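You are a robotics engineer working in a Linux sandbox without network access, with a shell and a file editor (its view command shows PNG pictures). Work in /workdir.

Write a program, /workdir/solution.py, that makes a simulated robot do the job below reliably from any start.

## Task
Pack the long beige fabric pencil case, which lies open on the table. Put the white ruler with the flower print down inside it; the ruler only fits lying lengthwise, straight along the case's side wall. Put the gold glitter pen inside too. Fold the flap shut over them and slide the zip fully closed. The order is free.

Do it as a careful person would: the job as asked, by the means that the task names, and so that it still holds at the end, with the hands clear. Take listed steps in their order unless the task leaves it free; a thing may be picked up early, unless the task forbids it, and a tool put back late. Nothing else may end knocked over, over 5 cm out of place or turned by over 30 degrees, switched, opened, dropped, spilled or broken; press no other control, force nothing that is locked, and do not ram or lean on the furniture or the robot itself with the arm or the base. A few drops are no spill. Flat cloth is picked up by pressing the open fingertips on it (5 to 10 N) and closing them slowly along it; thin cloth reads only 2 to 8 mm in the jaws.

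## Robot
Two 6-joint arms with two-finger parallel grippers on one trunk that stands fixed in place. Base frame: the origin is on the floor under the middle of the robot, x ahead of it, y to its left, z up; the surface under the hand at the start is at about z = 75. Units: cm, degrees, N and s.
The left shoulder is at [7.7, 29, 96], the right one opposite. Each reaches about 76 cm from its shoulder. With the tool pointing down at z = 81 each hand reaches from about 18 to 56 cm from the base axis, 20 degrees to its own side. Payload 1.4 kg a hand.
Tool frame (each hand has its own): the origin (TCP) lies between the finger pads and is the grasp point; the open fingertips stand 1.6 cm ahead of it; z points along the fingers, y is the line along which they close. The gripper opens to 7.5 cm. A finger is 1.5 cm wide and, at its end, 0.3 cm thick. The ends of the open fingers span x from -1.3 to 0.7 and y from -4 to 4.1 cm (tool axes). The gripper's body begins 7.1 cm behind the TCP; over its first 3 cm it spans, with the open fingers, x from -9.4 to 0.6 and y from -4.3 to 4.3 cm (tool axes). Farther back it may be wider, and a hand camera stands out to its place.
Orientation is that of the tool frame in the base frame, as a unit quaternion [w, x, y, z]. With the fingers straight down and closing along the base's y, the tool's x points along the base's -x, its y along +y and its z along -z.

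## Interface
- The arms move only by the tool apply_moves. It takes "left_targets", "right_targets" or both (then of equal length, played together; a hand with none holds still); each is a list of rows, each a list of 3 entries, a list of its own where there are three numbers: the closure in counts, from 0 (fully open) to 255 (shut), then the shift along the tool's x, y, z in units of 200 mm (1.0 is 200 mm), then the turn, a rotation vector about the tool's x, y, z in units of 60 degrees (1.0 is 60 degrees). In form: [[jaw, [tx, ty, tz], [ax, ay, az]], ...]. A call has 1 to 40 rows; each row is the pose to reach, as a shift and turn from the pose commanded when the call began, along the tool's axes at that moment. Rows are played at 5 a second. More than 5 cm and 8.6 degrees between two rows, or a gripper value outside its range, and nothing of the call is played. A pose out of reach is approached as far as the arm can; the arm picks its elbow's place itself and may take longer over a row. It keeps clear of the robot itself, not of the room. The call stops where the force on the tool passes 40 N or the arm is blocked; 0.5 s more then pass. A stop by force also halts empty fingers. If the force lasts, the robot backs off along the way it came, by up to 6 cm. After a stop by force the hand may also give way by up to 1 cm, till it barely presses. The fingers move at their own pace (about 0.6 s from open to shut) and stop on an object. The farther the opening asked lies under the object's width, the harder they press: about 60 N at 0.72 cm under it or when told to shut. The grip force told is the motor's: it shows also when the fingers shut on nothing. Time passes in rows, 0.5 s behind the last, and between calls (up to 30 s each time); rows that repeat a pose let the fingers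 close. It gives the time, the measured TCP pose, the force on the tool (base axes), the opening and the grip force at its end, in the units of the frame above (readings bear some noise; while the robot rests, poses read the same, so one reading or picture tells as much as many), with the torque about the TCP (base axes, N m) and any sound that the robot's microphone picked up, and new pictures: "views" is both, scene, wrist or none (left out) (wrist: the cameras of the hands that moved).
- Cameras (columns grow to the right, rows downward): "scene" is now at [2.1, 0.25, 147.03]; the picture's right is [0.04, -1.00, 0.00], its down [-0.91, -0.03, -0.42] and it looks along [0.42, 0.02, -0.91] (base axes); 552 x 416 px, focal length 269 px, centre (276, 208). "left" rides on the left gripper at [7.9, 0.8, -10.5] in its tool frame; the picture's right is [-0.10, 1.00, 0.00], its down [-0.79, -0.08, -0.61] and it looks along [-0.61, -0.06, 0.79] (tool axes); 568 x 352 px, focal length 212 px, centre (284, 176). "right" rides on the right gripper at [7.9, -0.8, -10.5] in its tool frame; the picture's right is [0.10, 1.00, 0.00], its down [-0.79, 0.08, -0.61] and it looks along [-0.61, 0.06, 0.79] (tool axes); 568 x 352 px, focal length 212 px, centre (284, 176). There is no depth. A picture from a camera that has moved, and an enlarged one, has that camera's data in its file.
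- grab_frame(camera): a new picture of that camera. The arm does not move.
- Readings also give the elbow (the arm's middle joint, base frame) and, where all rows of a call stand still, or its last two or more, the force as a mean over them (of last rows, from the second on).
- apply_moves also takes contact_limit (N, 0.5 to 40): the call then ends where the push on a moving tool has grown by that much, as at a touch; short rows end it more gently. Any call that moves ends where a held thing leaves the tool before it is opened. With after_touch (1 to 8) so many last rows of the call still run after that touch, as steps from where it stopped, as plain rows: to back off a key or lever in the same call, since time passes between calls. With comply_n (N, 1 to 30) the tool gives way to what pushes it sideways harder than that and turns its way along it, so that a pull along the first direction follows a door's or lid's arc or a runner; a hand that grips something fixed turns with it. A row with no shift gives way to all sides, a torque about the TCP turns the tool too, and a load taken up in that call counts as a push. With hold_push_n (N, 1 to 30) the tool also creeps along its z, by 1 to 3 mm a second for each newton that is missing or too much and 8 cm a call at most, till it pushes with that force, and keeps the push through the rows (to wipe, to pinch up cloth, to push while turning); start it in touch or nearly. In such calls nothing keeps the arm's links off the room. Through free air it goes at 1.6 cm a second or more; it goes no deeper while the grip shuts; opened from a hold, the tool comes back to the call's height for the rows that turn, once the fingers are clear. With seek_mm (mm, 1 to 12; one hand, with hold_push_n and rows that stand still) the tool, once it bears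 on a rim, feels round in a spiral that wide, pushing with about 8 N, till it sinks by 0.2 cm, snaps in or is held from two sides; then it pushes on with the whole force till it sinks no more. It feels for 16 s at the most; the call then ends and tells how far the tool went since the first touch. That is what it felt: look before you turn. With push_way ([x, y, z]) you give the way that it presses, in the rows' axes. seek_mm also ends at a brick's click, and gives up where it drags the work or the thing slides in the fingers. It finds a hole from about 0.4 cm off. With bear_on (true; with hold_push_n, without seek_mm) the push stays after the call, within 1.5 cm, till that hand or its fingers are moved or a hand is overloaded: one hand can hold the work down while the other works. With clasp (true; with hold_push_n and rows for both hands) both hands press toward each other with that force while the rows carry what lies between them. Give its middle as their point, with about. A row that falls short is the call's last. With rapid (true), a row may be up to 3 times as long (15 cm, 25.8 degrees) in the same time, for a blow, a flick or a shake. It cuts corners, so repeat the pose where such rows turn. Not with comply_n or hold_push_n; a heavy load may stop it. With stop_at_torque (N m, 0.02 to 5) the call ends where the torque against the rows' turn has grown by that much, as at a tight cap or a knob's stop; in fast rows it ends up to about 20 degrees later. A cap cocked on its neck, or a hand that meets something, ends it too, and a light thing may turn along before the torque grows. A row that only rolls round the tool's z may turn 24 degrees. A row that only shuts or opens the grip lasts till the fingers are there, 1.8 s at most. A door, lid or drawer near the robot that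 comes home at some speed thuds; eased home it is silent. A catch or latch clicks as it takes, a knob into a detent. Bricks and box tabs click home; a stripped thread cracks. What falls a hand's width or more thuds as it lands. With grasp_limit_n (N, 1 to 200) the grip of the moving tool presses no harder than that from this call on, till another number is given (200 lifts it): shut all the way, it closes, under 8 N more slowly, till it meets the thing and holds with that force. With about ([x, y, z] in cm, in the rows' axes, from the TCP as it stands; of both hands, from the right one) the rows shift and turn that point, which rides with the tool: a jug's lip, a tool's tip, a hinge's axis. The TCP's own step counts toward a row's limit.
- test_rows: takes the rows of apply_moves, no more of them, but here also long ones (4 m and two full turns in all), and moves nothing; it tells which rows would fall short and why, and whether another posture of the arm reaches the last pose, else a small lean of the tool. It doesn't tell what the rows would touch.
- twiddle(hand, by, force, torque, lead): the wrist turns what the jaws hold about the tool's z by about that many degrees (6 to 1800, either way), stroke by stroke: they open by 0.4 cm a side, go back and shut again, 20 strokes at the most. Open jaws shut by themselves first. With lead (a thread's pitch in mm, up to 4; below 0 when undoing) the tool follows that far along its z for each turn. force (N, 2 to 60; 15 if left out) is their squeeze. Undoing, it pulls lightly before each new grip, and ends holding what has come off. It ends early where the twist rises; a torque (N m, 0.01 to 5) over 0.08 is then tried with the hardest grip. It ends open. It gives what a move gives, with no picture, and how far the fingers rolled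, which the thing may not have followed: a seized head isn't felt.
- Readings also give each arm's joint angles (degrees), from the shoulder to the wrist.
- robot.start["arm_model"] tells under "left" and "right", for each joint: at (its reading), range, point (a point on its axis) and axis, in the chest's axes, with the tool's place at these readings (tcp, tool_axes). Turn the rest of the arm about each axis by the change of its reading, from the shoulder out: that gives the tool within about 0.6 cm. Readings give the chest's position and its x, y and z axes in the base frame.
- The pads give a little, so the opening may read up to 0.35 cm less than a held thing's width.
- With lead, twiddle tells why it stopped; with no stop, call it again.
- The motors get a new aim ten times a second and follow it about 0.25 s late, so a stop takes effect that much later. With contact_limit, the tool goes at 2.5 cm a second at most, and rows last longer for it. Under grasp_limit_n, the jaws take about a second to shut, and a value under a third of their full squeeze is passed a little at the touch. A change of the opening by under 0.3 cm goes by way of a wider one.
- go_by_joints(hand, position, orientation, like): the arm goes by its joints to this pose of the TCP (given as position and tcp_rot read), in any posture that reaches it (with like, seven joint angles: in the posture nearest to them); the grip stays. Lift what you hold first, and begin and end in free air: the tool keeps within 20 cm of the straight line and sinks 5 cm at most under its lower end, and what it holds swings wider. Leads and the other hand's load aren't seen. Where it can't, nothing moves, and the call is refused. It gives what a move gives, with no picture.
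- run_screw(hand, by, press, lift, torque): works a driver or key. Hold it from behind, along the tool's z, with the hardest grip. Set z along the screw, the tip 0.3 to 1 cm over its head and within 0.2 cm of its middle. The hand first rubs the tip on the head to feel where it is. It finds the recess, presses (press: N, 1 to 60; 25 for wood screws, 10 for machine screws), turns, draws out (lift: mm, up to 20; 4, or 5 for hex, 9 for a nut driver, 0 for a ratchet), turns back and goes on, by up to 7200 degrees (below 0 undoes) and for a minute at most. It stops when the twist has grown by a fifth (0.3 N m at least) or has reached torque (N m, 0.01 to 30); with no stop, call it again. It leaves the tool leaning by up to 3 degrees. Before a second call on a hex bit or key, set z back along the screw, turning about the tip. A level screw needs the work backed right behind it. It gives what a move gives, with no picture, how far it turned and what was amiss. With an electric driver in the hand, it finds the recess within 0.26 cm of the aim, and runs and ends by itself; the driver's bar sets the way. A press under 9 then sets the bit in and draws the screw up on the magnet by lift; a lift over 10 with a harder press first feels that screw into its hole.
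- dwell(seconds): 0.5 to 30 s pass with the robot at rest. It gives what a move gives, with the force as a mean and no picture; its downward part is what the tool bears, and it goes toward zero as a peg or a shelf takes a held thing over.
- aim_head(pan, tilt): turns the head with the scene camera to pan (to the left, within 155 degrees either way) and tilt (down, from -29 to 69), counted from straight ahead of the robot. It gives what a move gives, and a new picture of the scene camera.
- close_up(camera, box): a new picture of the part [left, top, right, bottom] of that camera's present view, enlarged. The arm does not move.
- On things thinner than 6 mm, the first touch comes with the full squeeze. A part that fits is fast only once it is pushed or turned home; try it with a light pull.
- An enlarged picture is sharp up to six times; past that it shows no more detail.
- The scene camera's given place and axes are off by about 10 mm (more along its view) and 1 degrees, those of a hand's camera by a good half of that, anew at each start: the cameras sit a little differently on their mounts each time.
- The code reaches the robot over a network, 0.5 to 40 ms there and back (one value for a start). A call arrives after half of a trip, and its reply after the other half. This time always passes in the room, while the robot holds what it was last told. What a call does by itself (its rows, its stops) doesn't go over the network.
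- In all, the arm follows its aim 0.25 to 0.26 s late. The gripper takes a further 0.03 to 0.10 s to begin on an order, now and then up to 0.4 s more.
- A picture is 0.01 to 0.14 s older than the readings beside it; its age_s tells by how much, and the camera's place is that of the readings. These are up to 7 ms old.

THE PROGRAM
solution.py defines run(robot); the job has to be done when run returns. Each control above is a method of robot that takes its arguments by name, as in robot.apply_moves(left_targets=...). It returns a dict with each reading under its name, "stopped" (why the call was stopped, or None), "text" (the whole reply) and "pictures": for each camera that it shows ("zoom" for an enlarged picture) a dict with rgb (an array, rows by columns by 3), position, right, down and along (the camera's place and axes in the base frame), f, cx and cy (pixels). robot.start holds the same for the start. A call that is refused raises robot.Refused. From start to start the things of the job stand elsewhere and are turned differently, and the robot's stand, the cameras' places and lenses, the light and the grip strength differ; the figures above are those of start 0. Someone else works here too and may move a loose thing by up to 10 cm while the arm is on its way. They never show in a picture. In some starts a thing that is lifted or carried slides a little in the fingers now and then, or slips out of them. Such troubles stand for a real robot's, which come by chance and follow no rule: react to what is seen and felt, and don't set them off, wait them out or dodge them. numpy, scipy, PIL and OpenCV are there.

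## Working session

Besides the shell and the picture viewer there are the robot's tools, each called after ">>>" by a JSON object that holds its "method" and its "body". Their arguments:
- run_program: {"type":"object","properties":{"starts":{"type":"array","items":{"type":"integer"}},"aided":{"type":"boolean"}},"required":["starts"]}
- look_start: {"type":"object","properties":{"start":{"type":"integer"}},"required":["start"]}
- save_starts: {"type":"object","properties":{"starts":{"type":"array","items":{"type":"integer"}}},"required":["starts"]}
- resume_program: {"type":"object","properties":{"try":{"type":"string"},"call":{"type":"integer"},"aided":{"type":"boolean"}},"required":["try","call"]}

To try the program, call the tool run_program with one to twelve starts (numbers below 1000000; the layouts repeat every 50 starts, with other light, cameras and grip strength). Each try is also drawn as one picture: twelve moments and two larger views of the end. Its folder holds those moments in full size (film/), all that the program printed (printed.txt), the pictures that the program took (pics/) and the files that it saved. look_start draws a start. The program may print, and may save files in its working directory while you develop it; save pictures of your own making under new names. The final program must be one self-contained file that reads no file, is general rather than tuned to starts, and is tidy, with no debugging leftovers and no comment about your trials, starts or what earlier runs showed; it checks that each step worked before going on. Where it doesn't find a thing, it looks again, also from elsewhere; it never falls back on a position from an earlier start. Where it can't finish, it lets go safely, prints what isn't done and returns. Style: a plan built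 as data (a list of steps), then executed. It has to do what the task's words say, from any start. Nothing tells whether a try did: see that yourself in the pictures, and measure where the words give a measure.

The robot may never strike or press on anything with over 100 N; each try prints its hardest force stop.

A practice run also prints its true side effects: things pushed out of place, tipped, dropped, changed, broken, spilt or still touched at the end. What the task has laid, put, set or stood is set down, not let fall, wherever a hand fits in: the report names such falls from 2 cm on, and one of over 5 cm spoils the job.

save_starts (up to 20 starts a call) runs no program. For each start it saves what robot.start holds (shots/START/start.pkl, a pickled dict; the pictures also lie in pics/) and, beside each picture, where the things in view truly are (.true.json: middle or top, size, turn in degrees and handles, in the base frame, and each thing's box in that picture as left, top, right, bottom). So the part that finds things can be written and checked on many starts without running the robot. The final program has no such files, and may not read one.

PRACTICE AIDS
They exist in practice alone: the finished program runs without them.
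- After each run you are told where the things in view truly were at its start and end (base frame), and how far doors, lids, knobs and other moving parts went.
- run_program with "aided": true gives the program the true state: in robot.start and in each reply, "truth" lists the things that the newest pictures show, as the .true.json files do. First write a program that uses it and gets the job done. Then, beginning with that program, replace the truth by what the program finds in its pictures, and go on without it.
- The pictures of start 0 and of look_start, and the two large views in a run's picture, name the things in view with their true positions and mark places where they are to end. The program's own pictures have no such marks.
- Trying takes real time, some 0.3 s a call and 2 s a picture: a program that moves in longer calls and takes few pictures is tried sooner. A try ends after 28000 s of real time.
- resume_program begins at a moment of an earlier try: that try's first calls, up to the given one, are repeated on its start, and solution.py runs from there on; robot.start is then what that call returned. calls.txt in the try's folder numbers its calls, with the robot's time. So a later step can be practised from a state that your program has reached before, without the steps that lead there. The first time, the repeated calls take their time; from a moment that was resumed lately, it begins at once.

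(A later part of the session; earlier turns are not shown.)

>>> {"method": "run_program", "body": {"starts": [1302,1308,1314,1320,1326,1332,1338,1344,1353,1360,1372,1385]}}

```text
start 1302: the program ran to its end; ended at 326 s after 190 calls; force stops 0; side effects: none; picture: runs/052_start1302/film.png
truly, at the start (base frame, cm): floral ruler middle [38.1, 26.3, 75.1], turned -178.0 degrees; pencil case top [42.9, 8.8, 75.3], turned 60.0 degrees; glitter pen middle [32.8, -13.0, 75.6], turned 117.0 degrees; pencil case flap middle [45.7, 7.2, 78.9], turned to 110.0 degrees (shut 0.0, open 110.0); pencil case zip middle [39.1, 2.2, 79.5], slid to 16.0 (shut 0.0, open 16.0); pencil case middle [42.9, 8.8, 77.0], turned 60.0 degrees; key ring middle [48.7, 18.2, 76.9], turned to -0.2 degrees (shut -5.0, open 110.0); zebra bookmark middle [63.3, -17.2, 76.5], turned -90.0 degrees; bird bookmark middle [65.2, -11.6, 76.5], turned -90.0 degrees
truly, at the end (base frame, cm): pencil case top [42.7, 8.8, 75.3], turned 59.0 degrees; pencil case flap middle [43.8, 8.2, 78.7], turned to 0.0 degrees (shut 0.0, open 110.0); pencil case zip middle [47.0, 16.1, 79.5], slid to 0.0 (shut 0.0, open 16.0); rubber stamp middle [60.0, 44.0, 78.9], turned -90.0 degrees; stapler arm middle [60.5, 58.8, 79.1], turned to -0.0 degrees (shut 0.0, open 9.0)
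truly, parts that move: pencil case flap turns from 0 (shut) to 110 (open) degrees: 110 at the start, -0 to 110 on the way, 0 at the end; pencil case zip slides from 0 (shut) to 160 (open) mm: 160 at the start, -0 to 160 on the way, 0 at the end; key ring turns from -5 (shut) to 110 (open) degrees: -0.2 at the start, -3.6 to -0.2 on the way, -3.6 at the end; stapler arm turns from 0 (shut) to 9 (open) degrees: -0 at the start, -0 to -0 on the way, -0 at the end; pen button slides from 0 (shut) to 4 (open) mm: -0 at the start, -0 to -0 on the way, -0 at the end; letter scale tare button slides from 0 (shut) to 2 (open) mm: -0 at the start, -0 to -0 on the way, -0 at the end
The ruler and the pen are in the case, and its zip is closed.

start 1308: the program ran to its end; ended at 330 s after 195 calls; force stops 0; side effects: none; picture: runs/052_start1308/film.png
truly, at the start (base frame, cm): floral ruler middle [47.4, 17.9, 75.1], turned -98.0 degrees; pencil case top [33.4, -10.2, 75.3], turned -98.0 degrees; glitter pen middle [32.3, -27.9, 75.6], turned -99.0 degrees; pencil case flap middle [30.2, -9.8, 78.9], turned to 110.0 degrees (shut 0.0, open 110.0); pencil case zip middle [34.5, -2.7, 79.5], slid to 16.0 (shut 0.0, open 16.0); key ring middle [31.5, -21.1, 76.9], turned to -0.2 degrees (shut -5.0, open 110.0); pencil case middle [33.4, -10.2, 77.0], turned -98.0 degrees; rubber stamp middle [55.0, 39.0, 78.9], turned -90.0 degrees; wrapped craft mat middle [58.1, -33.9, 75.1], turned -91.0 degrees; zebra bookmark middle [58.3, -22.2, 76.5], turned -90.0 degrees; stapler arm middle [55.5, 53.8, 79.1], turned to -0.0 degrees (shut 0.0, open 9.0); bear sticky note pack middle [57.6, -43.0, 75.2], turned -90.0 degrees; stapler middle [55.5,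 54.0, 76.6], turned -84.0 degrees; bird bookmark middle [60.2, -16.6, 76.5], turned -90.0 degrees; wrapped notebook middle [62.4, -20.1, 75.8], turned -90.0 degrees; pencil middle [64.2, -28.4, 75.4], turned -180.0 degrees
truly, at the end (base frame, cm): pencil case top [33.2, -10.4, 75.3], turned -100.0 degrees; pencil case flap middle [32.0, -10.2, 78.7], turned to -0.0 degrees (shut 0.0, open 110.0); pencil case zip middle [31.8, -18.7, 79.5], slid to 0.0 (shut 0.0, open 16.0); key ring middle [30.9, -21.4, 77.0], turned to 3.4 degrees (shut -5.0, open 110.0); stapler arm middle [55.5, 53.8, 79.1], turned to -0.0 degrees (shut 0.0, open 9.0); rubber stamp middle [55.0, 39.0, 78.9], turned -90.0 degrees; stapler middle [55.5, 54.0, 76.6], turned -84.0 degrees; bear sticky note pack middle [57.6, -43.0, 75.2], turned -90.0 degrees; rose badge blank middle [56.0, 67.5, 75.3], turned -90.0 degrees; clear sticky note pack middle [56.7, -63.0, 75.2], turned -90.0 degrees; cat index tab pack middle [59.6, -50.7, 75.2], turned -89.0 degrees
truly, parts that move: pencil case flap turns from 0 (shut) to 110 (open) degrees: 110 at the start, -0 to 110 on the way, -0 at the end; pencil case zip slides from 0 (shut) to 160 (open) mm: 160 at the start, -0 to 160 on the way, 0 at the end; key ring turns from -5 (shut) to 110 (open) degrees: -0.2 at the start, -0.2 to 7.2 on the way, 3.4 at the end; stapler arm turns from 0 (shut) to 9 (open) degrees: -0 at the start, -0 to -0 on the way, -0 at the end; pen button slides from 0 (shut) to 4 (open) mm: -0 at the start, -0 to -0 on the way, -0 at the end; letter scale tare button slides from 0 (shut) to 2 (open) mm: -0 at the start, -0 to -0 on the way, -0 at the end; top pedestal drawer slides from 0 (shut) to 455 (open) mm: 0 at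 the start, 0 to 0 on the way, 0 at the end
The ruler and the pen are in the case, and its zip is closed.

start 1314: the program ran to its end; ended at 318 s after 183 calls; force stops 0; side effects: none; picture: runs/052_start1314/film.png
truly, at the start (base frame, cm): floral ruler middle [33.4, 8.2, 75.1], turned -33.0 degrees; pencil case top [46.5, 8.3, 75.3], turned -120.0 degrees; glitter pen middle [49.3, -8.3, 75.6], turned -34.0 degrees; pencil case flap middle [43.8, 9.9, 78.9], turned to 110.0 degrees (shut 0.0, open 110.0); key ring middle [40.6, -1.1, 76.9], turned to -0.2 degrees (shut -5.0, open 110.0); pencil case middle [46.5, 8.3, 77.0], turned -120.0 degrees
truly, at the end (base frame, cm): floral ruler middle [46.3, 8.5, 75.4], turned 149.0 degrees; pencil case top [46.6, 7.9, 75.3], turned -121.0 degrees; pencil case flap middle [45.5, 8.6, 78.7], turned to -0.0 degrees (shut 0.0, open 110.0); pencil case zip middle [42.3, 0.7, 79.5], slid to 0.0 (shut 0.0, open 16.0); stapler arm middle [60.5, 53.8, 79.1], turned to -0.0 degrees (shut 0.0, open 9.0); rubber stamp middle [60.0, 39.0, 78.9], turned -90.0 degrees; stapler middle [60.5, 54.0, 76.6], turned -84.0 degrees
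truly, parts that move: pencil case flap turns from 0 (shut) to 110 (open) degrees: 110 at the start, -0 to 110 on the way, -0 at the end; key ring turns from -5 (shut) to 110 (open) degrees: -0.2 at the start, -3.6 to -0.2 on the way, -3.6 at the end; stapler arm turns from 0 (shut) to 9 (open) degrees: -0 at the start, -0 to -0 on the way, -0 at the end; pencil case zip slides from 0 (shut) to 160 (open) mm: 160 at the start, -0 to 160 on the way, 0 at the end; pen button slides from 0 (shut) to 4 (open) mm: -0 at the start, -0 to -0 on the way, -0 at the end; letter scale tare button slides from 0 (shut) to 2 (open) mm: -0 at the start, -0 to -0 on the way, -0 at the end; top pedestal drawer slides from 0 (shut) to 455 (open) mm: 0 at the start, 0 to 0 on the way, 0 at the end
The ruler and the pen are in the case, and its zip is closed.

start 1320: the program ran to its end; ended at 352 s after 219 calls; force stops 0; side effects: none; picture: runs/052_start1320/film.png
truly, at the start (base frame, cm): floral ruler middle [48.3, 28.2, 75.1], turned 105.0 degrees; pencil case top [47.6, 15.6, 75.3], turned 125.0 degrees; glitter pen middle [42.3, -17.8, 75.6], turned -12.0 degrees; pencil case flap middle [50.2, 17.4, 78.9], turned to 110.0 degrees (shut 0.0, open 110.0); key ring middle [41.5, 24.8, 76.9], turned to -0.2 degrees (shut -5.0, open 110.0); pencil case middle [47.6, 15.6, 77.0], turned 125.0 degrees; zebra bookmark middle [63.3, -12.2, 76.5], turned -90.0 degrees; bird bookmark middle [65.2, -6.6, 76.5], turned -90.0 degrees; rubber stamp middle [60.0, 49.0, 78.9], turned -90.0 degrees
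truly, at the end (base frame, cm): pencil case top [47.1, 16.1, 75.3], turned 127.0 degrees; pencil case flap middle [48.1, 16.8, 78.7], turned to 0.2 degrees (shut 0.0, open 110.0); pencil case zip middle [42.0, 22.8, 79.5], slid to 0.0 (shut 0.0, open 16.0); key ring middle [40.7, 25.2, 76.9], turned to 1.8 degrees (shut -5.0, open 110.0); rubber stamp middle [60.0, 49.0, 78.9], turned -90.0 degrees; stapler arm middle [60.5, 63.8, 79.1], turned to -0.0 degrees (shut 0.0, open 9.0)
truly, parts that move: pencil case flap turns from 0 (shut) to 110 (open) degrees: 110 at the start, -0 to 110 on the way, 0.2 at the end; key ring turns from -5 (shut) to 110 (open) degrees: -0.2 at the start, -0.2 to 6.1 on the way, 1.8 at the end; pencil case zip slides from 0 (shut) to 160 (open) mm: 160 at the start, -0 to 160 on the way, 0 at the end; pen button slides from 0 (shut) to 4 (open) mm: -0 at the start, -0 to -0 on the way, -0 at the end; stapler arm turns from 0 (shut) to 9 (open) degrees: -0 at the start, -0 to -0 on the way, -0 at the end; letter scale tare button slides from 0 (shut) to 2 (open) mm: -0 at the start, -0 to -0 on the way, -0 at the end
The ruler and the pen are in the case, and its zip is closed.

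start 1326: the program ran to its end; ended at 760 s after 472 calls; force stops 0; side effects: none; picture: runs/052_start1326/film.png
truly, at the start (base frame, cm): floral ruler middle [37.0, 25.2, 75.1], turned 102.0 degrees; pencil case top [51.8, 12.0, 75.3], turned -99.0 degrees; glitter pen middle [32.7, -5.1, 75.6], turned -76.0 degrees; pencil case flap middle [48.7, 12.5, 78.9], turned to 110.0 degrees (shut 0.0, open 110.0); key ring middle [49.7, 1.1, 76.9], turned to -0.2 degrees (shut -5.0, open 110.0); pencil case middle [51.8, 12.0, 77.0], turned -99.0 degrees; rubber stamp middle [60.0, 49.0, 78.9], turned -90.0 degrees; zebra bookmark middle [63.3, -12.2, 76.5], turned -90.0 degrees; bird bookmark middle [65.2, -6.6, 76.5], turned -90.0 degrees
truly, at the end (base frame, cm): pencil case top [51.6, 11.3, 75.3], turned -100.0 degrees; pencil case flap middle [50.4, 11.5, 78.7], turned to -0.0 degrees (shut 0.0, open 110.0); pencil case zip middle [50.2, 2.9, 79.5], slid to 0.0 (shut 0.0, open 16.0); rubber stamp middle [60.0, 49.0, 78.9], turned -90.0 degrees; clear sticky note pack middle [61.7, -53.0, 75.2], turned -90.0 degrees
truly, parts that move: pencil case flap turns from 0 (shut) to 110 (open) degrees: 110 at the start, -0 to 110 on the way, -0 at the end; key ring turns from -5 (shut) to 110 (open) degrees: -0.2 at the start, -5 to -0.2 on the way, -5 at the end; pencil case zip slides from 0 (shut) to 160 (open) mm: 160 at the start, -0 to 160 on the way, 0 at the end; letter scale tare button slides from 0 (shut) to 2 (open) mm: -0 at the start, -0 to -0 on the way, -0 at the end; pen button slides from 0 (shut) to 4 (open) mm: -0 at the start, -0 to -0 on the way, -0 at the end
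Trying to close the zip: the case is not held down
Trying to close the zip: the case is not held down
Trying to close the zip: the case is not held down
Trying to close the zip: the case is not held down
Trying to close the zip: the case is not held down
Trying to close the zip: the case is not held down
The ruler and the pen are in the case, and its zip is closed.

start 1332: the program ran to its end; ended at 336 s after 220 calls; force stops 0; side effects: none; picture: runs/052_start1332/film.png
truly, at the start (base frame, cm): floral ruler middle [42.5, 20.0, 75.1], turned -4.0 degrees; pencil case top [51.3, 2.4, 75.3], turned 81.0 degrees; glitter pen middle [32.7, -14.7, 75.6], turned -149.0 degrees; pencil case flap middle [54.4, 1.9, 78.9], turned to 110.0 degrees (shut 0.0, open 110.0); key ring middle [53.4, 13.3, 76.9], turned to -0.2 degrees (shut -5.0, open 110.0); pencil case middle [51.3, 2.4, 77.0], turned 81.0 degrees; zebra bookmark middle [63.3, -22.2, 76.5], turned -90.0 degrees; bird bookmark middle [65.2, -16.6, 76.5], turned -90.0 degrees; rubber stamp middle [60.0, 39.0, 78.9], turned -90.0 degrees; wrapped notebook middle [67.4, -20.1, 75.8], turned -90.0 degrees; wrapped craft mat middle [63.1, -33.9, 75.1], turned -91.0 degrees
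truly, at the end (base frame, cm): pencil case top [51.4, 2.6, 75.3], turned 80.0 degrees; pencil case flap middle [52.6, 2.4, 78.7], turned to -0.0 degrees (shut 0.0, open 110.0); pencil case zip middle [52.7, 10.9, 79.5], slid to 0.0 (shut 0.0, open 16.0); stapler arm middle [60.5, 53.8, 79.1], turned to -0.0 degrees (shut 0.0, open 9.0); rubber stamp middle [60.0, 39.0, 78.9], turned -90.0 degrees; stapler middle [60.5, 54.0, 76.6], turned -84.0 degrees
truly, parts that move: pencil case flap turns from 0 (shut) to 110 (open) degrees: 110 at the start, -0 to 110 on the way, -0 at the end; key ring turns from -5 (shut) to 110 (open) degrees: -0.2 at the start, -4 to -0.2 on the way, -4 at the end; stapler arm turns from 0 (shut) to 9 (open) degrees: -0 at the start, -0 to -0 on the way, -0 at the end; pencil case zip slides from 0 (shut) to 160 (open) mm: 160 at the start, -0 to 160 on the way, 0 at the end; pen button slides from 0 (shut) to 4 (open) mm: -0 at the start, -0 to -0 on the way, -0 at the end; letter scale tare button slides from 0 (shut) to 2 (open) mm: -0 at the start, -0 to -0 on the way, -0 at the end
Trying to put the pen into the case: the pen is not where it was
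The ruler and the pen are in the case, and its zip is closed.

start 1338: the program ran to its end; ended at 330 s after 197 calls; force stops 0; side effects: none; picture: runs/052_start1338/film.png
truly, at the start (base frame, cm): floral ruler middle [31.6, 18.9, 75.1], turned 105.0 degrees; pencil case top [47.0, 11.9, 75.3], turned 89.0 degrees; glitter pen middle [33.8, -8.7, 75.6], turned 94.0 degrees; pencil case flap middle [50.2, 11.8, 78.9], turned to 110.0 degrees (shut 0.0, open 110.0); key ring middle [47.5, 23.0, 76.9], turned to -0.2 degrees (shut -5.0, open 110.0); pencil case middle [47.0, 11.9, 77.0], turned 89.0 degrees; zebra bookmark middle [58.3, -12.2, 76.5], turned -90.0 degrees; rubber stamp middle [55.0, 49.0, 78.9], turned -90.0 degrees; bird bookmark middle [60.2, -6.6, 76.5], turned -90.0 degrees; tape dispenser middle [66.0, 16.5, 78.6], turned -4.0 degrees; wrapped notebook middle [62.4, -10.1, 75.8], turned -90.0 degrees; wrapped craft mat middle [58.1, -23.9, 75.1], turned -91.0 degrees
truly, at the end (base frame, cm): floral ruler middle [46.1, 12.0, 75.4], turned -3.0 degrees; pencil case top [46.6, 12.0, 75.3], turned 87.0 degrees; pencil case flap middle [47.8, 11.9, 78.7], turned to -0.0 degrees (shut 0.0, open 110.0); pencil case zip middle [47.0, 20.4, 79.5], slid to 0.0 (shut 0.0, open 16.0); rubber stamp middle [55.0, 49.0, 78.9], turned -90.0 degrees; stapler arm middle [55.5, 63.8, 79.1], turned to -0.0 degrees (shut 0.0, open 9.0); stapler middle [55.5, 64.0, 76.6], turned -84.0 degrees; key ring middle [47.6, 22.9, 76.8], turned to -3.6 degrees (shut -5.0, open 110.0); clear sticky note pack middle [56.7, -53.0, 75.2], turned -90.0 degrees
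truly, parts that move: pencil case flap turns from 0 (shut) to 110 (open) degrees: 110 at the start, -0 to 110 on the way, -0 at the end; key ring turns from -5 (shut) to 110 (open) degrees: -0.2 at the start, -3.6 to -0.2 on the way, -3.6 at the end; stapler arm turns from 0 (shut) to 9 (open) degrees: -0 at the start, -0 to -0 on the way, -0 at the end; pencil case zip slides from 0 (shut) to 160 (open) mm: 160 at the start, -0 to 160 on the way, 0 at the end; pen button slides from 0 (shut) to 4 (open) mm: -0 at the start, -0 to -0 on the way, -0 at the end; letter scale tare button slides from 0 (shut) to 2 (open) mm: -0 at the start, -0 to -0 on the way, -0 at the end
The ruler and the pen are in the case, and its zip is closed.

start 1344: the program ran to its end; ended at 315 s after 195 calls; force stops 0; side effects: none; picture: runs/052_start1344/film.png
truly, at the start (base frame, cm): floral ruler middle [32.6, 23.4, 75.1], turned 162.0 degrees; pencil case top [46.1, 8.4, 75.3], turned -139.0 degrees; glitter pen middle [44.7, -11.4, 75.6], turned -58.0 degrees; pencil case flap middle [44.0, 10.8, 78.9], turned to 110.0 degrees (shut 0.0, open 110.0); key ring middle [37.5, 1.4, 76.9], turned to -0.2 degrees (shut -5.0, open 110.0); pencil case middle [46.1, 8.4, 77.0], turned -139.0 degrees; rubber stamp middle [60.0, 44.0, 78.9], turned -90.0 degrees; zebra bookmark middle [63.3, -17.2, 76.5], turned -90.0 degrees; bird bookmark middle [65.2, -11.6, 76.5], turned -90.0 degrees; tape dispenser middle [71.0, 11.5, 78.6], turned -4.0 degrees
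truly, at the end (base frame, cm): pencil case top [45.4, 7.6, 75.3], turned -138.0 degrees; pencil case flap middle [44.6, 8.5, 78.7], turned to -0.0 degrees (shut 0.0, open 110.0); pencil case zip middle [39.3, 2.0, 79.5], slid to 0.14 (shut 0.0, open 16.0); rubber stamp middle [60.0, 44.0, 78.9], turned -90.0 degrees; stapler arm middle [60.5, 58.8, 79.1], turned to -0.0 degrees (shut 0.0, open 9.0)
truly, parts that move: pencil case flap turns from 0 (shut) to 110 (open) degrees: 110 at the start, -0 to 110 on the way, -0 at the end; key ring turns from -5 (shut) to 110 (open) degrees: -0.2 at the start, -4.2 to -0.2 on the way, -4.2 at the end; stapler arm turns from 0 (shut) to 9 (open) degrees: -0 at the start, -0 to -0 on the way, -0 at the end; pencil case zip slides from 0 (shut) to 160 (open) mm: 160 at the start, -0 to 160 on the way, 1.4 at the end; pen button slides from 0 (shut) to 4 (open) mm: -0 at the start, -0 to -0 on the way, -0 at the end; letter scale tare button slides from 0 (shut) to 2 (open) mm: -0 at the start, -0 to -0 on the way, -0 at the end
The ruler and the pen are in the case, and its zip is closed.

start 1353: the program ran to its end; ended at 309 s after 192 calls; force stops 0; side effects: none; picture: runs/052_start1353/film.png
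truly, at the start (base frame, cm): floral ruler middle [43.5, 9.4, 75.1], turned -100.0 degrees; pencil case top [55.0, -5.0, 75.3], turned -90.0 degrees; glitter pen middle [47.1, -6.2, 75.6], turned 67.0 degrees; pencil case flap middle [51.8, -5.0, 78.9], turned to 110.0 degrees (shut 0.0, open 110.0); key ring middle [54.6, -16.1, 76.9], turned to -0.2 degrees (shut -5.0, open 110.0); pencil case middle [55.0, -5.0, 77.0], turned -90.0 degrees; rubber stamp middle [65.0, 39.0, 78.9], turned -90.0 degrees; stapler arm middle [65.5, 53.8, 79.1], turned to -0.0 degrees (shut 0.0, open 9.0); stapler middle [65.5, 54.0, 76.6], turned -84.0 degrees
truly, at the end (base frame, cm): floral ruler middle [53.5, -5.3, 75.4], turned -180.0 degrees; pencil case top [54.0, -5.3, 75.3], turned -90.0 degrees; pencil case flap middle [52.8, -5.3, 78.7], turned to -0.0 degrees (shut 0.0, open 110.0); pencil case zip middle [54.1, -13.8, 79.5], slid to 0.0 (shut 0.0, open 16.0)
truly, parts that move: pencil case flap turns from 0 (shut) to 110 (open) degrees: 110 at the start, -0 to 110 on the way, -0 at the end; key ring turns from -5 (shut) to 110 (open) degrees: -0.2 at the start, -4.1 to -0.2 on the way, -4.1 at the end; stapler arm turns from 0 (shut) to 9 (open) degrees: -0 at the start, -0 to -0 on the way, -0 at the end; pencil case zip slides from 0 (shut) to 160 (open) mm: 160 at the start, -0 to 160 on the way, 0 at the end; pen button slides from 0 (shut) to 4 (open) mm: -0 at the start, -0 to -0 on the way, -0 at the end; letter scale tare button slides from 0 (shut) to 2 (open) mm: -0 at the start, -0 to -0 on the way, -0 at the end
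The ruler and the pen are in the case, and its zip is closed.

start 1360: the program ran to its end; ended at 384 s after 256 calls; force stops 0; side effects: none; picture: runs/052_start1360/film.png
truly, at the start (base frame, cm): floral ruler middle [32.7, 22.0, 75.1], turned 60.0 degrees; pencil case top [39.4, -9.3, 75.3], turned -148.0 degrees; glitter pen middle [29.6, -26.3, 75.6], turned -29.0 degrees; pencil case flap middle [37.7, -6.6, 78.9], turned to 110.0 degrees (shut 0.0, open 110.0); key ring middle [29.8, -14.8, 76.9], turned to -0.2 degrees (shut -5.0, open 110.0); pen button middle [23.2, -22.7, 75.5], slid to -0.0 (shut 0.0, open 0.4); pencil case middle [39.4, -9.3, 77.0], turned -148.0 degrees; zebra bookmark middle [58.3, -22.2, 76.5], turned -90.0 degrees; bird bookmark middle [60.2, -16.6, 76.5], turned -90.0 degrees; wrapped craft mat middle [58.1, -33.9, 75.1], turned -91.0 degrees; wrapped notebook middle [62.4, -20.1, 75.8], turned -90.0 degrees; bear sticky note pack middle [57.6, -43.0, 75.2], turned -90.0 degrees; pencil middle [64.2, -28.4, 75.4], turned -180.0 degrees; glue tape roller middle [64.8, -33.3, 75.7], turned -90.0 degrees; heart corner bookmark middle [68.1, -23.6, 76.6], turned -90.0 degrees; metal feather bookmark middle [69.6, -17.4, 76.6], turned -90.0 degrees
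truly, at the end (base frame, cm): pencil case top [39.0, -9.2, 75.3], turned -150.0 degrees; pencil case flap middle [38.4, -8.2, 78.7], turned to -0.0 degrees (shut 0.0, open 110.0); pencil case zip middle [31.7, -13.6, 79.5], slid to 0.0 (shut 0.0, open 16.0); key ring middle [29.3, -14.5, 76.8], turned to -3.7 degrees (shut -5.0, open 110.0); bear sticky note pack middle [57.6, -43.0, 75.2], turned -90.0 degrees; stapler arm middle [55.5, 53.8, 79.1], turned to -0.0 degrees (shut 0.0, open 9.0); clear sticky note pack middle [56.7, -63.0, 75.2], turned -90.0 degrees; cat index tab pack middle [59.6, -50.7, 75.2], turned -89.0 degrees; stapler middle [55.5, 54.0, 76.6], turned -84.0 degrees; rubber stamp middle [55.0, 39.0, 78.9], turned -90.0 degrees; wrapped craft mat middle [58.1, -33.9, 75.1], turned -91.0 degrees
truly, parts that move: pencil case flap turns from 0 (shut) to 110 (open) degrees: 110 at the start, -0 to 110 on the way, -0 at the end; key ring turns from -5 (shut) to 110 (open) degrees: -0.2 at the start, -3.7 to -0.2 on the way, -3.7 at the end; pen button slides from 0 (shut) to 4 (open) mm: -0 at the start, -0 to -0 on the way, -0 at the end; stapler arm turns from 0 (shut) to 9 (open) degrees: -0 at the start, -0 to -0 on the way, -0 at the end; pencil case zip slides from 0 (shut) to 160 (open) mm: 160 at the start, -0 to 160 on the way, 0 at the end; letter scale tare button slides from 0 (shut) to 2 (open) mm: -0 at the start, -0 to -0 on the way, -0 at the end
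Trying to put the pen into the case: the pen is not where it was
Trying to put the pen into the case: the right arm stopped short: stopped in row 7 (right hand): the held thing left the tool; the commanded pose is now the measured one
The ruler and the pen are in the case, and its zip is closed.

start 1372: the program ran to its end; ended at 306 s after 182 calls; force stops 0; side effects: none; picture: runs/052_start1372/film.png
truly, at the start (base frame, cm): floral ruler middle [39.8, 26.1, 75.1], turned -137.0 degrees; pencil case top [40.5, -1.8, 75.3], turned 33.0 degrees; glitter pen middle [47.4, -16.4, 75.6], turned -38.0 degrees; pencil case flap middle [42.2, -4.5, 78.9], turned to 110.0 degrees (shut 0.0, open 110.0); pencil case zip middle [34.1, -5.9, 79.5], slid to 16.0 (shut 0.0, open 16.0); pencil case middle [40.5, -1.8, 77.0], turned 33.0 degrees; key ring middle [50.0, 3.9, 76.9], turned to -0.2 degrees (shut -5.0, open 110.0); zebra bookmark middle [63.3, -17.2, 76.5], turned -90.0 degrees; bird bookmark middle [65.2, -11.6, 76.5], turned -90.0 degrees; wrapped notebook middle [67.4, -15.1, 75.8], turned -90.0 degrees; wrapped craft mat middle [63.1, -28.9, 75.1], turned -91.0 degrees
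truly, at the end (base frame, cm): pencil case top [40.2, -1.3, 75.3], turned 33.0 degrees; pencil case flap middle [40.8, -2.3, 78.7], turned to -0.0 degrees (shut 0.0, open 110.0); pencil case zip middle [47.2, 3.4, 79.5], slid to 0.0 (shut 0.0, open 16.0); rubber stamp middle [60.0, 44.0, 78.9], turned -90.0 degrees; stapler arm middle [60.5, 58.8, 79.1], turned to -0.0 degrees (shut 0.0, open 9.0); stapler middle [60.5, 59.0, 76.6], turned -84.0 degrees
truly, parts that move: pencil case flap turns from 0 (shut) to 110 (open) degrees: 110 at the start, -0 to 110 on the way, -0 at the end; pencil case zip slides from 0 (shut) to 160 (open) mm: 160 at the start, -0 to 160 on the way, 0 at the end; key ring turns from -5 (shut) to 110 (open) degrees: -0.2 at the start, -3.2 to -0.2 on the way, -3.2 at the end; stapler arm turns from 0 (shut) to 9 (open) degrees: -0 at the start, -0 to -0 on the way, -0 at the end; pen button slides from 0 (shut) to 4 (open) mm: -0 at the start, -0 to -0 on the way, -0 at the end; letter scale tare button slides from 0 (shut) to 2 (open) mm: -0 at the start, -0 to -0 on the way, -0 at the end
The ruler and the pen are in the case, and its zip is closed.

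start 1385: the program ran to its end; ended at 386 s after 235 calls; force stops 0; side effects: none; picture: runs/052_start1385/film.png
truly, at the start (base frame, cm): floral ruler middle [37.8, 23.9, 75.1], turned 152.0 degrees; pencil case top [42.0, -7.0, 75.3], turned -160.0 degrees; glitter pen middle [45.4, -20.9, 75.6], turned 178.0 degrees; pencil case flap middle [40.9, -4.0, 78.9], turned to 110.0 degrees (shut 0.0, open 110.0); key ring middle [31.4, -10.4, 76.9], turned to -0.2 degrees (shut -5.0, open 110.0); pencil case middle [42.0, -7.0, 77.0], turned -160.0 degrees; zebra bookmark middle [63.3, -17.2, 76.5], turned -90.0 degrees; bird bookmark middle [65.2, -11.6, 76.5], turned -90.0 degrees; wrapped craft mat middle [63.1, -28.9, 75.1], turned -91.0 degrees; wrapped notebook middle [67.4, -15.1, 75.8], turned -90.0 degrees; tape dispenser middle [71.0, 11.5, 78.6], turned -4.0 degrees
truly, at the end (base frame, cm): pencil case top [41.6, -6.9, 75.3], turned -160.0 degrees; pencil case flap middle [41.2, -5.8, 78.7], turned to -0.0 degrees (shut 0.0, open 110.0); pencil case zip middle [33.6, -9.8, 79.5], slid to 0.0 (shut 0.0, open 16.0); rubber stamp middle [60.0, 44.0, 78.9], turned -90.0 degrees; stapler arm middle [60.5, 58.8, 79.1], turned to -0.0 degrees (shut 0.0, open 9.0); stapler middle [60.5, 59.0, 76.6], turned -84.0 degrees
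truly, parts that move: pencil case flap turns from 0 (shut) to 110 (open) degrees: 110 at the start, -0 to 110 on the way, -0 at the end; key ring turns from -5 (shut) to 110 (open) degrees: -0.2 at the start, -4.8 to -0.2 on the way, -4.8 at the end; stapler arm turns from 0 (shut) to 9 (open) degrees: -0 at the start, -0 to -0 on the way, -0 at the end; pencil case zip slides from 0 (shut) to 160 (open) mm: 160 at the start, -0 to 160 on the way, 0 at the end; pen button slides from 0 (shut) to 4 (open) mm: -0 at the start, -0 to -0 on the way, -0 at the end
Trying to close the zip: the fingers missed the slider
Trying to close the zip: the left arm stopped short: stopped in row 6 (left hand): the held thing left the tool; the commanded pose is now the measured one
The ruler and the pen are in the case, and its zip is closed.
```

```bash
cd /workdir && cat mont.py lg.py lgd.py mkexp.sh exp_drop.py exp_once.py; cat src/z_dev.py; ls runs/052_start1360 runs/052_start1360/pics; grep -n DEV src/*.py | head -60
```

```text
import sys,cv2,numpy as np
out=sys.argv[1]; cols=int(sys.argv[2]); ims=[cv2.imread(f) for f in sys.argv[3:]]
h=max(i.shape[0] for i in ims); w=max(i.shape[1] for i in ims)
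rows=(len(ims)+cols-1)//cols
M=np.zeros((rows*h,cols*w,3),np.uint8)
for k,(i,f) in enumerate(zip(ims,sys.argv[3:])):
    i=i.copy(); cv2.putText(i,f.split('/')[-1][:-4],(3,12),0,0.45,(0,255,0),1)
    M[k//cols*h:k//cols*h+i.shape[0],k%cols*w:k%cols*w+i.shape[1]]=i
cv2.imwrite(out,M)
import sys,re
for d in sys.argv[2:]:
    print('==',d)
    for l in open(d+'/log.txt'):
        if re.search(sys.argv[1],l):
            l=re.sub(r'\s+',' ',l); l=re.sub(r'\[ ','[',l); l=re.sub(r' \]',']',l); l=re.sub(r'(\d\.\d\d)\d+',r'\1',l); print(l[:210])
import sys,re
for d in sys.argv[1:]:
    print('==',d); last=None
    for l in open(d+'/log.txt'):
        l=re.sub(r'\s+',' ',l); l=re.sub(r'\[ ','[',l); l=re.sub(r' \]',']',l)
        if re.search(r'prop |DROP|GAVE|(ruler|pen) at',l):
            if ' at [' in l:
                l=re.sub(r' at \[.*?\]','',l)
                if 'tilt 0' in l and 'z[0. ' in l or l==last: continue
                last=l
            print(l[:110])
cd /workdir; python build.py; echo "DROPS=$1; WHAT=$2" >> solution.py; cat exp_drop.py >> solution.py


relay = pick_anyhow


def run(robot):
    job = Job(robot); dev_start(job)
    survey(job); calibrate(job)
    rng = np.random.default_rng(int(abs(job.places['case'][1, 3]) * 1000))
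    for k in range(DROPS):
        name = WHAT[k % len(WHAT)]
        def fetch(job):
            arm = relay(job, name)
            note(job, 'FETCHED', arm)
            if is_propped(job.places[name]):
                set_down(job, arm); survey(job); dev_trouble(job)
                arm = relay(job, name)
            for _ in range(300):
                p = job.places['case'] @ shift(rng.uniform(-9, 9), rng.uniform(-7, 7), rng.uniform(7.5, 9)) @ turn(z=rng.uniform(0, 360)) @ turn(x=rng.uniform(-20, 20)) @ inv(arm.held)
                if arm.ease([p]) > 8 and arm.height(p) > 6.5: break
            arm.travel(p)
            if k < DROPS - 1:
                with contextlib.suppress(Trouble): arm.grip(7.5)
                clear_hands(job); print('DROP', k, name); dev_trouble(job); survey(job)
        if name not in job.loose or not attempt(job, 'fetch', fetch, 5):
            print('GAVE UP'); say('GAVE UP', k); break
    dev_end(job)


def drop_first(job, done=[]):
    if getattr(job, 'dropped', False):
        return pack_ruler(job)
    rng = np.random.default_rng(int(abs(job.places['case'][1, 3]) * 1000))
    arm = pick_anyhow(job, 'ruler')
    for _ in range(300):
        p = job.places['case'] @ shift(rng.uniform(-8, 8), rng.uniform(-6, 6), rng.uniform(7.5, 9)) @ turn(z=rng.uniform(0, 360)) @ turn(x=rng.uniform(-20, 20)) @ inv(arm.held)
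        if arm.ease([p]) > 8 and arm.height(p) > 6.5: break
    arm.travel(p); job.dropped = True
    with contextlib.suppress(Trouble): arm.grip(7.5)
    print('DROP'); raise Trouble('dropped on purpose')
PLAN[2] = (PLAN[2][0], drop_first, 8)
import pickle
np.set_printoptions(precision=2,suppress=True,linewidth=170)
NAMES={'ruler':'floral ruler','pen':'glitter pen','case':'pencil case'}
KNOWN={}; LOG=[]
say=print
def print(*a):
    with open('log.txt','a') as f: say(*a,file=f)
def truth(job):
    r=job.robot.test_rows(left_targets=[[0,[0,0,0],[0,0,0]]]); now={}
    for t in r.get('truth') or []:
        if 'top' not in t: now[t['name']]=t
    KNOWN.update(now); return now
def true_case():
    c=KNOWN['pencil case']; return shift(*c['centre'])@turn(z=c['yaw'])@shift(z=-2)
def centre(job,name): return np.array([0,0,{'ruler':.1,'pen':.55,'case':2}[name]])
def note(job,tag,arm,name=None):
    T=truth(job); name=name or arm.load; s=f"  [{job.reply['t']:.0f}s] {tag} {arm.side[0]} gap {arm.gap:.2f} miss {arm.miss()}"
    if 'pencil case' in KNOWN:
        C=true_case()
        if name and NAMES[name] in T:
            t=T[NAMES[name]]; s+=f" | {name} in case {carry(inv(C),t['centre'])} z{np.array(t['foot_top_z'])-75} yaw {(t['yaw']-KNOWN['pencil case']['yaw']+90*(name=='ruler')+90)%180-90:.0f} tilt {t['tilt']}"
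            if tag=='let go' and name=='pen' and NAMES['ruler'] in T: s+=f" RULER tilt {T[NAMES['ruler']]['tilt']}"
            if arm.load: s+=f" err(tool) {carry(inv(arm.pose),t['centre'])-carry(arm.held,centre(job,name))}"
        if 'pencil case' in T:
            c=T['pencil case']; d=inv(job.places['case'])@C; s+=f" | case {d[:3,3]} {rotation_vector(d)[2]:.0f} t{c['tilt']}"
        s+=''.join(f" {n[12:]} {T[n]['now']}" for n in ('pencil case flap','pencil case zip') if n in T)
    print(s)
def dev_draw(view,shape,pose,tag):
    rel=inv(view.pose)@pose; P,n=outline(view,rel,shape,.4); u=view.pixels(carry(rel,P)); im=view.rgb.astype(np.uint8)[:,:,::-1].copy()
    for p,k,o in zip(u,n,view.sees(u)):
        if o: cv2.line(im,tuple((p*16).astype(int)),tuple(((p+k*2.5)*16).astype(int)),(0,255,0),1,cv2.LINE_AA,4)
    cv2.imwrite(f'v{len(LOG):02d}_{tag}.jpg',im)
def dev_sight(job,arm,name,view,quality,pose,shape):
    T=truth(job); t=T.get(NAMES[name]); d=inv(job.places[name])@pose
    print(f"  sight {name} {arm.side[0]} q {quality:.2f} change {d[:3,3]} {rotation_vector(d)}",'err '+str(carry(inv(pose),t['centre'])-centre(job,name)) if t else '')
    dev_draw(view,shape,pose,name)
    LOG.append(dict(kind='sight',name=name,side=arm.side,rgb=view.rgb.astype(np.uint8),cam=view.pose,f=view.f,tool=arm.pose,gap=arm.gap,load=arm.load,held=arm.held,guess=job.places[name],pose=pose,truth=T))
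def dev_load(arm,view,quality,pose):
    job=JOB[0]
    T=truth(job); t=T.get(NAMES[arm.load]); d=inv(arm.pose@arm.held)@pose
    print(f"  load {arm.side[0]} q {quality:.2f} change {d[:3,3]} {rotation_vector(d)}",'err '+str(carry(inv(pose),t['centre'])-centre(job,arm.load)) if t else '')
    dev_draw(view,SHAPES[arm.load][0],pose,'load')
    LOG.append(dict(kind='load',name=arm.load,side=arm.side,rgb=view.rgb.astype(np.uint8),cam=view.pose,f=view.f,tool=arm.pose,gap=arm.gap,held=arm.held,pose=pose,truth=T))
def dev_end(job):
    pickle.dump(LOG,open('log.pkl','wb'))
    job.robot.aim_head(pan=150,tilt=-20)

JOB=[]
def dev_start(job): JOB.append(job)
def dev_trouble(job):
    T=truth(job)
    if 'pencil case' in KNOWN:
        for n in ('ruler','pen'):
            if NAMES[n] in T and n in job.loose:
                t=T[NAMES[n]]; print(f"    {n} at {np.array(t['centre'])} in case {carry(inv(true_case()),t['centre'])} z{np.array(t['foot_top_z'])-75} yaw {(t['yaw']-KNOWN['pencil case']['yaw']+90*(n=='ruler')+90)%180-90:.0f} tilt {t['tilt']}")
def dev_slider(job,view,x,a,b):
    truth(job); z=KNOWN.get('pencil case zip',{}).get('now',np.nan)
    print(f'  slider {x:.2f} true {8.55-z:.2f} sign {a:.3f} {b:.3f}')
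    LOG.append(dict(kind='slider',rgb=view.rgb.astype(np.uint8),cam=view.pose,f=view.f,centre=view.centre,pose=job.places['case'],zip=z,x=x))
def dev_stance(s):
    z=-s.stance[:3,2]; return f"[lean {np.degrees(np.arctan2(z[0],z[2])):.0f} {np.degrees(np.arctan2(z[1],z[2])):.0f} cam {np.degrees(np.arctan2(s.stance[1,0],s.stance[0,0])):.0f}]"
def dev_holder(holder,arm):
    print(f"      holder {holder.spot()} F {np.array(holder.arm.reading('ft_force'))} drawer F {np.array(arm.reading('ft_force'))}")
ROOM={}

def dev_send(arm,reply,n):
    with open('sends.txt','a') as f:
        q=solve(arm.side,arm.command)
        say(f"{reply['t']:.1f} {arm.side[0]} n{n} cmd {q.round(1)} lag {(q-arm.angles).round(1)} off {np.round(apart(arm.command,arm.read),1)} z {arm.read[2,3]:.2f} F {arm.reading('ft_force')} J {arm.reading('joint angles')}",file=f)
        if reply['stopped'] and 'left the tool' not in reply['stopped']: say(reply['text'],file=f)

def dev_prop(job,arm,name,view,rating,pose,near):
    T=truth(job); t=T.get(NAMES[name])
    print(f"  prop {name} {arm.side[0]} rating {rating:.2f} z {pose[2,3]-75:.1f} tilt {np.degrees(np.arccos(pose[2,2])):.0f}",('err '+str(carry(inv(pose),t['centre'])-centre(job,name))+f" true tilt {t['tilt']}") if t else '')
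    dev_draw(view,SHAPES[name][0],pose,'prop')
    LOG.append(dict(kind='prop',name=name,side=arm.side,rgb=view.rgb.astype(np.uint8),clear=view.clear,cam=view.pose,f=view.f,near=near,pose=pose,truth=T,case=job.places['case']))
runs/052_start1360:
calls.txt
film
film.png
pics
printed.txt
solution.py

runs/052_start1360/pics:
000_left.json
000_left.png
000_right.json
000_right.png
000_scene.json
000_scene.png
004_scene.json
004_scene.png
005_zoom.json
005_zoom.png
006_zoom.json
006_zoom.png
007_zoom.json
007_zoom.png
008_zoom.json
008_zoom.png
009_zoom.json
009_zoom.png
012_left.json
012_left.png
014_left.json
014_left.png
016_left.json
016_left.png
019_left.json
019_left.png
021_left.json
021_left.png
025_right.json
025_right.png
028_right.json
028_right.png
030_right.json
030_right.png
033_right.json
033_right.png
035_right.json
035_right.png
041_left.json
041_left.png
045_left.json
045_left.png
057_left.json
057_left.png
068_left.json
068_left.png
072_right.json
072_right.png
085_right.json
085_right.png
087_right.json
087_right.png
095_scene.json
095_scene.png
096_zoom.json
096_zoom.png
097_zoom.json
097_zoom.png
098_zoom.json
098_zoom.png
099_zoom.json
099_zoom.png
101_right.json
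101_right.png
105_right.json
105_right.png
121_scene.json
121_scene.png
122_zoom.json
122_zoom.png
123_zoom.json
123_zoom.png
124_zoom.json
124_zoom.png
125_zoom.json
125_zoom.png
127_right.json
127_right.png
129_right.json
129_right.png
151_right.json
151_right.png
156_right.json
156_right.png
169_right.json
169_right.png
180_right.json
180_right.png
195_right.json
195_right.png
206_right.json
206_right.png
208_right.json
208_right.png
209_zoom.json
209_zoom.png
212_right.json
212_right.png
220_left.json
220_left.png
244_right.json
244_right.png
245_zoom.json
245_zoom.png
248_left.json
248_left.png
259_right.json
259_right.png
284_right.json
284_right.png
285_zoom.json
285_zoom.png
src/c_arm.py:108:            dev_send(self, reply, len(part))  # DEV
src/c_arm.py:110:                print('   >>', reply['stopped'], [l[:230] for l in reply['text'].split('\n') if 'reach' in l])  # DEV
src/d_find.py:68:        print('survey', name, np.round([f[0] for f in found], 2))  # DEV
src/d_find.py:116:            dev_prop(job, arm, 'ruler', view, quality, pose, near[0])  # DEV
src/d_find.py:179:        print('mount', round(quality, 2))  # DEV
src/d_find.py:203:        print('calibration', x.round(1), 'q', np.round([f[0] for f in found], 2), 'res', np.sqrt(np.mean(np.square(list(misses(x))), 1)).round(1))  # DEV
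src/d_find.py:226:    dev_sight(job, arm, name, view, quality, pose, shape)  # DEV
src/d_find.py:238:    dev_load(arm, view, quality, pose)  # DEV
src/e_carry.py:55:    print('hover', hover, round(clearance(job, above(3.5, 2), 7.5), 1), round(clearance(job, above(0), grasp.opening), 1))  # DEV
src/e_carry.py:66:    note(job, 'gripped', arm)  # DEV
src/e_carry.py:68:    print('aside', apart(low, above(1.1))[0].round(1))  # DEV
src/e_carry.py:70:    note(job, 'lifted', arm)  # DEV
src/e_carry.py:81:    print('relay', name, rating, arm.side, way)  # DEV
src/e_carry.py:112:    print('set down', name, round(rating) if rating > -1e9 else rating, spot[:2, 3], round(heading(spot)), lean)  # DEV
src/e_carry.py:137:    print(name, 'plan', round(rating), flip, put[1].side, put[2:])  # DEV
src/e_carry.py:165:    print('meeting', rating, pose[:3, 3], rotation_vector(pose).round(), 'room', room_around(job, 'ruler', pose))  # DEV
src/e_carry.py:187:    note(job, 'met', giver)  # DEV
src/e_carry.py:197:    note(job, 'taken', taker)  # DEV
src/f_pack.py:36:    note(job, 'over', arm)  # DEV
src/f_pack.py:40:        note(job, 'in', arm)  # DEV
src/f_pack.py:50:    note(job, 'let go', arm, name)  # DEV
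src/g_close.py:83:    print('station', station.rating, arm.side, dev_stance(station))  # DEV
src/g_close.py:92:    note(job, 'squeezed', arm)  # DEV
src/g_close.py:98:    note(job, f'pressed {station.spot()} F {arm.reading("ft_force")}', arm)  # DEV
src/g_close.py:102:    print('flap', pressed, shape is SHUT_CASE, covered(view, job.places['case']))  # DEV
src/g_close.py:154:        dev_slider(job, view, x, signs.max(), lead); print('   expected', np.round(expected, 2))  # DEV
src/g_close.py:183:                        ROOM[ways[-1][1:]] = room  # DEV
src/g_close.py:185:    _, drawer, end, holder, hold = best(ways)  # DEV
src/g_close.py:186:    print(f'stretch {start:.1f} {end:.1f} hold {hold} room {ROOM[best(ways)[1:]]:.1f}', drawer.arm.side, round(drawer.rating), dev_stance(drawer), 'holder', round(holder.rating), dev_stance(holder))  # DEV
src/g_close.py:198:    note(job, f'held {holder.spot()} F {holder.arm.reading("ft_force")}', holder.arm)  # DEV
src/g_close.py:202:    z0 = drawer.spot()[2]  # DEV
src/g_close.py:208:    note(job, f'pinched {drawer.spot()} from {z0:.2f}', arm); dev_holder(holder, arm)  # DEV
src/g_close.py:218:        note(job, f'drawn {x:.1f} {drawer.spot()} F {arm.reading("ft_force")}', arm)  # DEV
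src/g_close.py:221:    dev_holder(holder, arm)  # DEV
src/g_close.py:227:    note(job, 'zipped', arm)  # DEV
src/h_run.py:48:            say(f'[{job.reply["t"]:.0f}] {step.__name__}: {str(trouble)[:100]}'); dev_trouble(job)  # DEV
src/h_run.py:54:    dev_start(job)  # DEV
src/h_run.py:59:            dev_end(job)  # DEV
src/h_run.py:62:    dev_end(job)  # DEV
```

```bash
cd /workdir && sed -n 130,260p runs/052_start1326/calls.txt | tr '\n' ';' ; ls runs/052_start1326/pics | grep png | tr '\n' ' '
```

```text
130 187.1 s apply_moves;131 187.8 s apply_moves;132 188.6 s apply_moves;133 190.3 s apply_moves;134 191.1 s apply_moves;135 192.4 s apply_moves;136 193.9 s apply_moves;137 195.2 s apply_moves;138 195.2 s grab_frame;139 198.7 s apply_moves;140 198.7 s grab_frame;141 198.8 s close_up;142 204.3 s apply_moves;143 212.1 s apply_moves;144 212.1 s grab_frame;145 216.2 s apply_moves;146 217.1 s apply_moves;147 217.8 s apply_moves;148 218.6 s apply_moves;149 219.9 s apply_moves;150 222.1 s apply_moves;151 226.0 s apply_moves;152 226.0 s grab_frame;153 229.3 s apply_moves;154 230.4 s apply_moves;155 231.2 s apply_moves;156 231.9 s apply_moves;157 232.6 s apply_moves;158 234.0 s apply_moves;159 234.7 s apply_moves;160 235.5 s apply_moves;161 236.2 s apply_moves;162 236.9 s apply_moves;163 237.7 s apply_moves;164 238.4 s apply_moves;165 240.7 s apply_moves;166 241.7 s dwell;167 243.0 s apply_moves;168 244.8 s apply_moves;169 245.5 s apply_moves;170 249.5 s apply_moves;171 250.6 s apply_moves;172 252.8 s apply_moves;173 253.5 s apply_moves;174 260.4 s apply_moves;175 261.8 s aim_head;176 261.9 s close_up;177 262.0 s close_up;178 262.1 s close_up;179 265.7 s apply_moves;180 265.7 s grab_frame;181 265.9 s close_up;182 271.3 s apply_moves;183 279.0 s apply_moves;184 279.0 s grab_frame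;185 283.1 s apply_moves;186 284.0 s apply_moves;187 284.8 s apply_moves;188 286.1 s apply_moves;189 288.2 s apply_moves;190 292.3 s apply_moves;191 292.3 s grab_frame;192 295.6 s apply_moves;193 296.7 s apply_moves;194 297.4 s apply_moves;195 298.2 s apply_moves;196 298.9 s apply_moves;197 300.2 s apply_moves;198 301.0 s apply_moves;199 301.7 s apply_moves;200 302.5 s apply_moves;201 303.2 s apply_moves;202 303.9 s apply_moves;203 304.8 s apply_moves;204 305.5 s apply_moves;205 307.5 s apply_moves;206 308.5 s dwell;207 310.2 s apply_moves;208 312.0 s apply_moves;209 312.8 s apply_moves;210 316.8 s apply_moves;211 317.9 s apply_moves;212 320.1 s apply_moves;213 320.8 s apply_moves;214 327.8 s apply_moves;215 328.8 s aim_head;216 328.9 s close_up;217 329.0 s close_up;218 329.2 s close_up;219 332.7 s apply_moves;220 332.8 s grab_frame;221 332.9 s close_up;222 338.5 s apply_moves;223 346.2 s apply_moves;224 346.2 s grab_frame;225 350.1 s apply_moves;226 351.0 s apply_moves;227 351.8 s apply_moves;228 352.5 s apply_moves;229 353.3 s apply_moves;230 354.7 s apply_moves;231 356.8 s apply_moves;232 360.8 s apply_moves;233 360.8 s grab_frame;234 364.3 s apply_moves;235 365.4 s apply_moves;236 366.3 s apply_moves;237 367.1 s apply_moves;238 367.8 s apply_moves;239 369.1 s apply_moves;240 369.9 s apply_moves;241 370.6 s apply_moves;242 371.4 s apply_moves;243 372.1 s apply_moves;244 372.9 s apply_moves;245 373.6 s apply_moves;246 374.3 s apply_moves;247 376.3 s apply_moves;248 377.3 s dwell;249 378.6 s apply_moves;250 380.4 s apply_moves;251 381.1 s apply_moves;252 385.2 s apply_moves;253 386.3 s apply_moves;254 388.4 s apply_moves;255 389.3 s apply_moves;256 396.2 s apply_moves;257 397.3 s aim_head;258 397.4 s close_up;259 397.6 s close_up;260 397.7 s close_up;000_left.png 000_right.png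 000_scene.png 004_scene.png 005_zoom.png 006_zoom.png 007_zoom.png 008_zoom.png 009_zoom.png 010_zoom.png 011_zoom.png 012_zoom.png 013_zoom.png 014_zoom.png 015_zoom.png 016_zoom.png 017_zoom.png 018_zoom.png 019_zoom.png 021_zoom.png 022_scene.png 023_zoom.png 024_zoom.png 025_zoom.png 026_zoom.png 027_zoom.png 028_zoom.png 029_zoom.png 030_zoom.png 031_zoom.png 032_zoom.png 033_zoom.png 034_zoom.png 037_left.png 039_left.png 042_left.png 044_left.png 047_left.png 051_right.png 053_right.png 055_right.png 058_right.png 060_right.png 066_left.png 069_left.png 080_left.png 093_left.png 097_right.png 108_left.png 111_left.png 122_left.png 135_left.png 150_left.png 161_left.png 163_left.png 164_zoom.png 168_right.png 177_left.png 203_scene.png 204_zoom.png 205_zoom.png 206_zoom.png 208_left.png 209_zoom.png 213_right.png 220_left.png 246_scene.png 247_zoom.png 248_zoom.png 249_zoom.png 251_left.png 252_zoom.png 256_right.png 265_left.png 291_scene.png 292_zoom.png 293_zoom.png 294_zoom.png 295_zoom.png 296_zoom.png 297_zoom.png 299_left.png 300_zoom.png 303_right.png 313_left.png 335_scene.png 336_zoom.png 337_zoom.png 338_zoom.png 340_left.png 341_zoom.png 344_right.png 354_left.png 373_scene.png 374_zoom.png 375_zoom.png 376_zoom.png 378_left.png 379_zoom.png 382_right.png 391_left.png 415_scene.png 416_zoom.png 417_zoom.png 418_zoom.png 420_left.png 421_zoom.png 424_right.png 430_left.png 454_left.png 455_zoom.png 457_left.png 466_right.png 487_left.png 488_zoom.png 491_right.png 492_zoom.png 494_right.png 495_zoom.png 499_left.png 510_left.png 
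```

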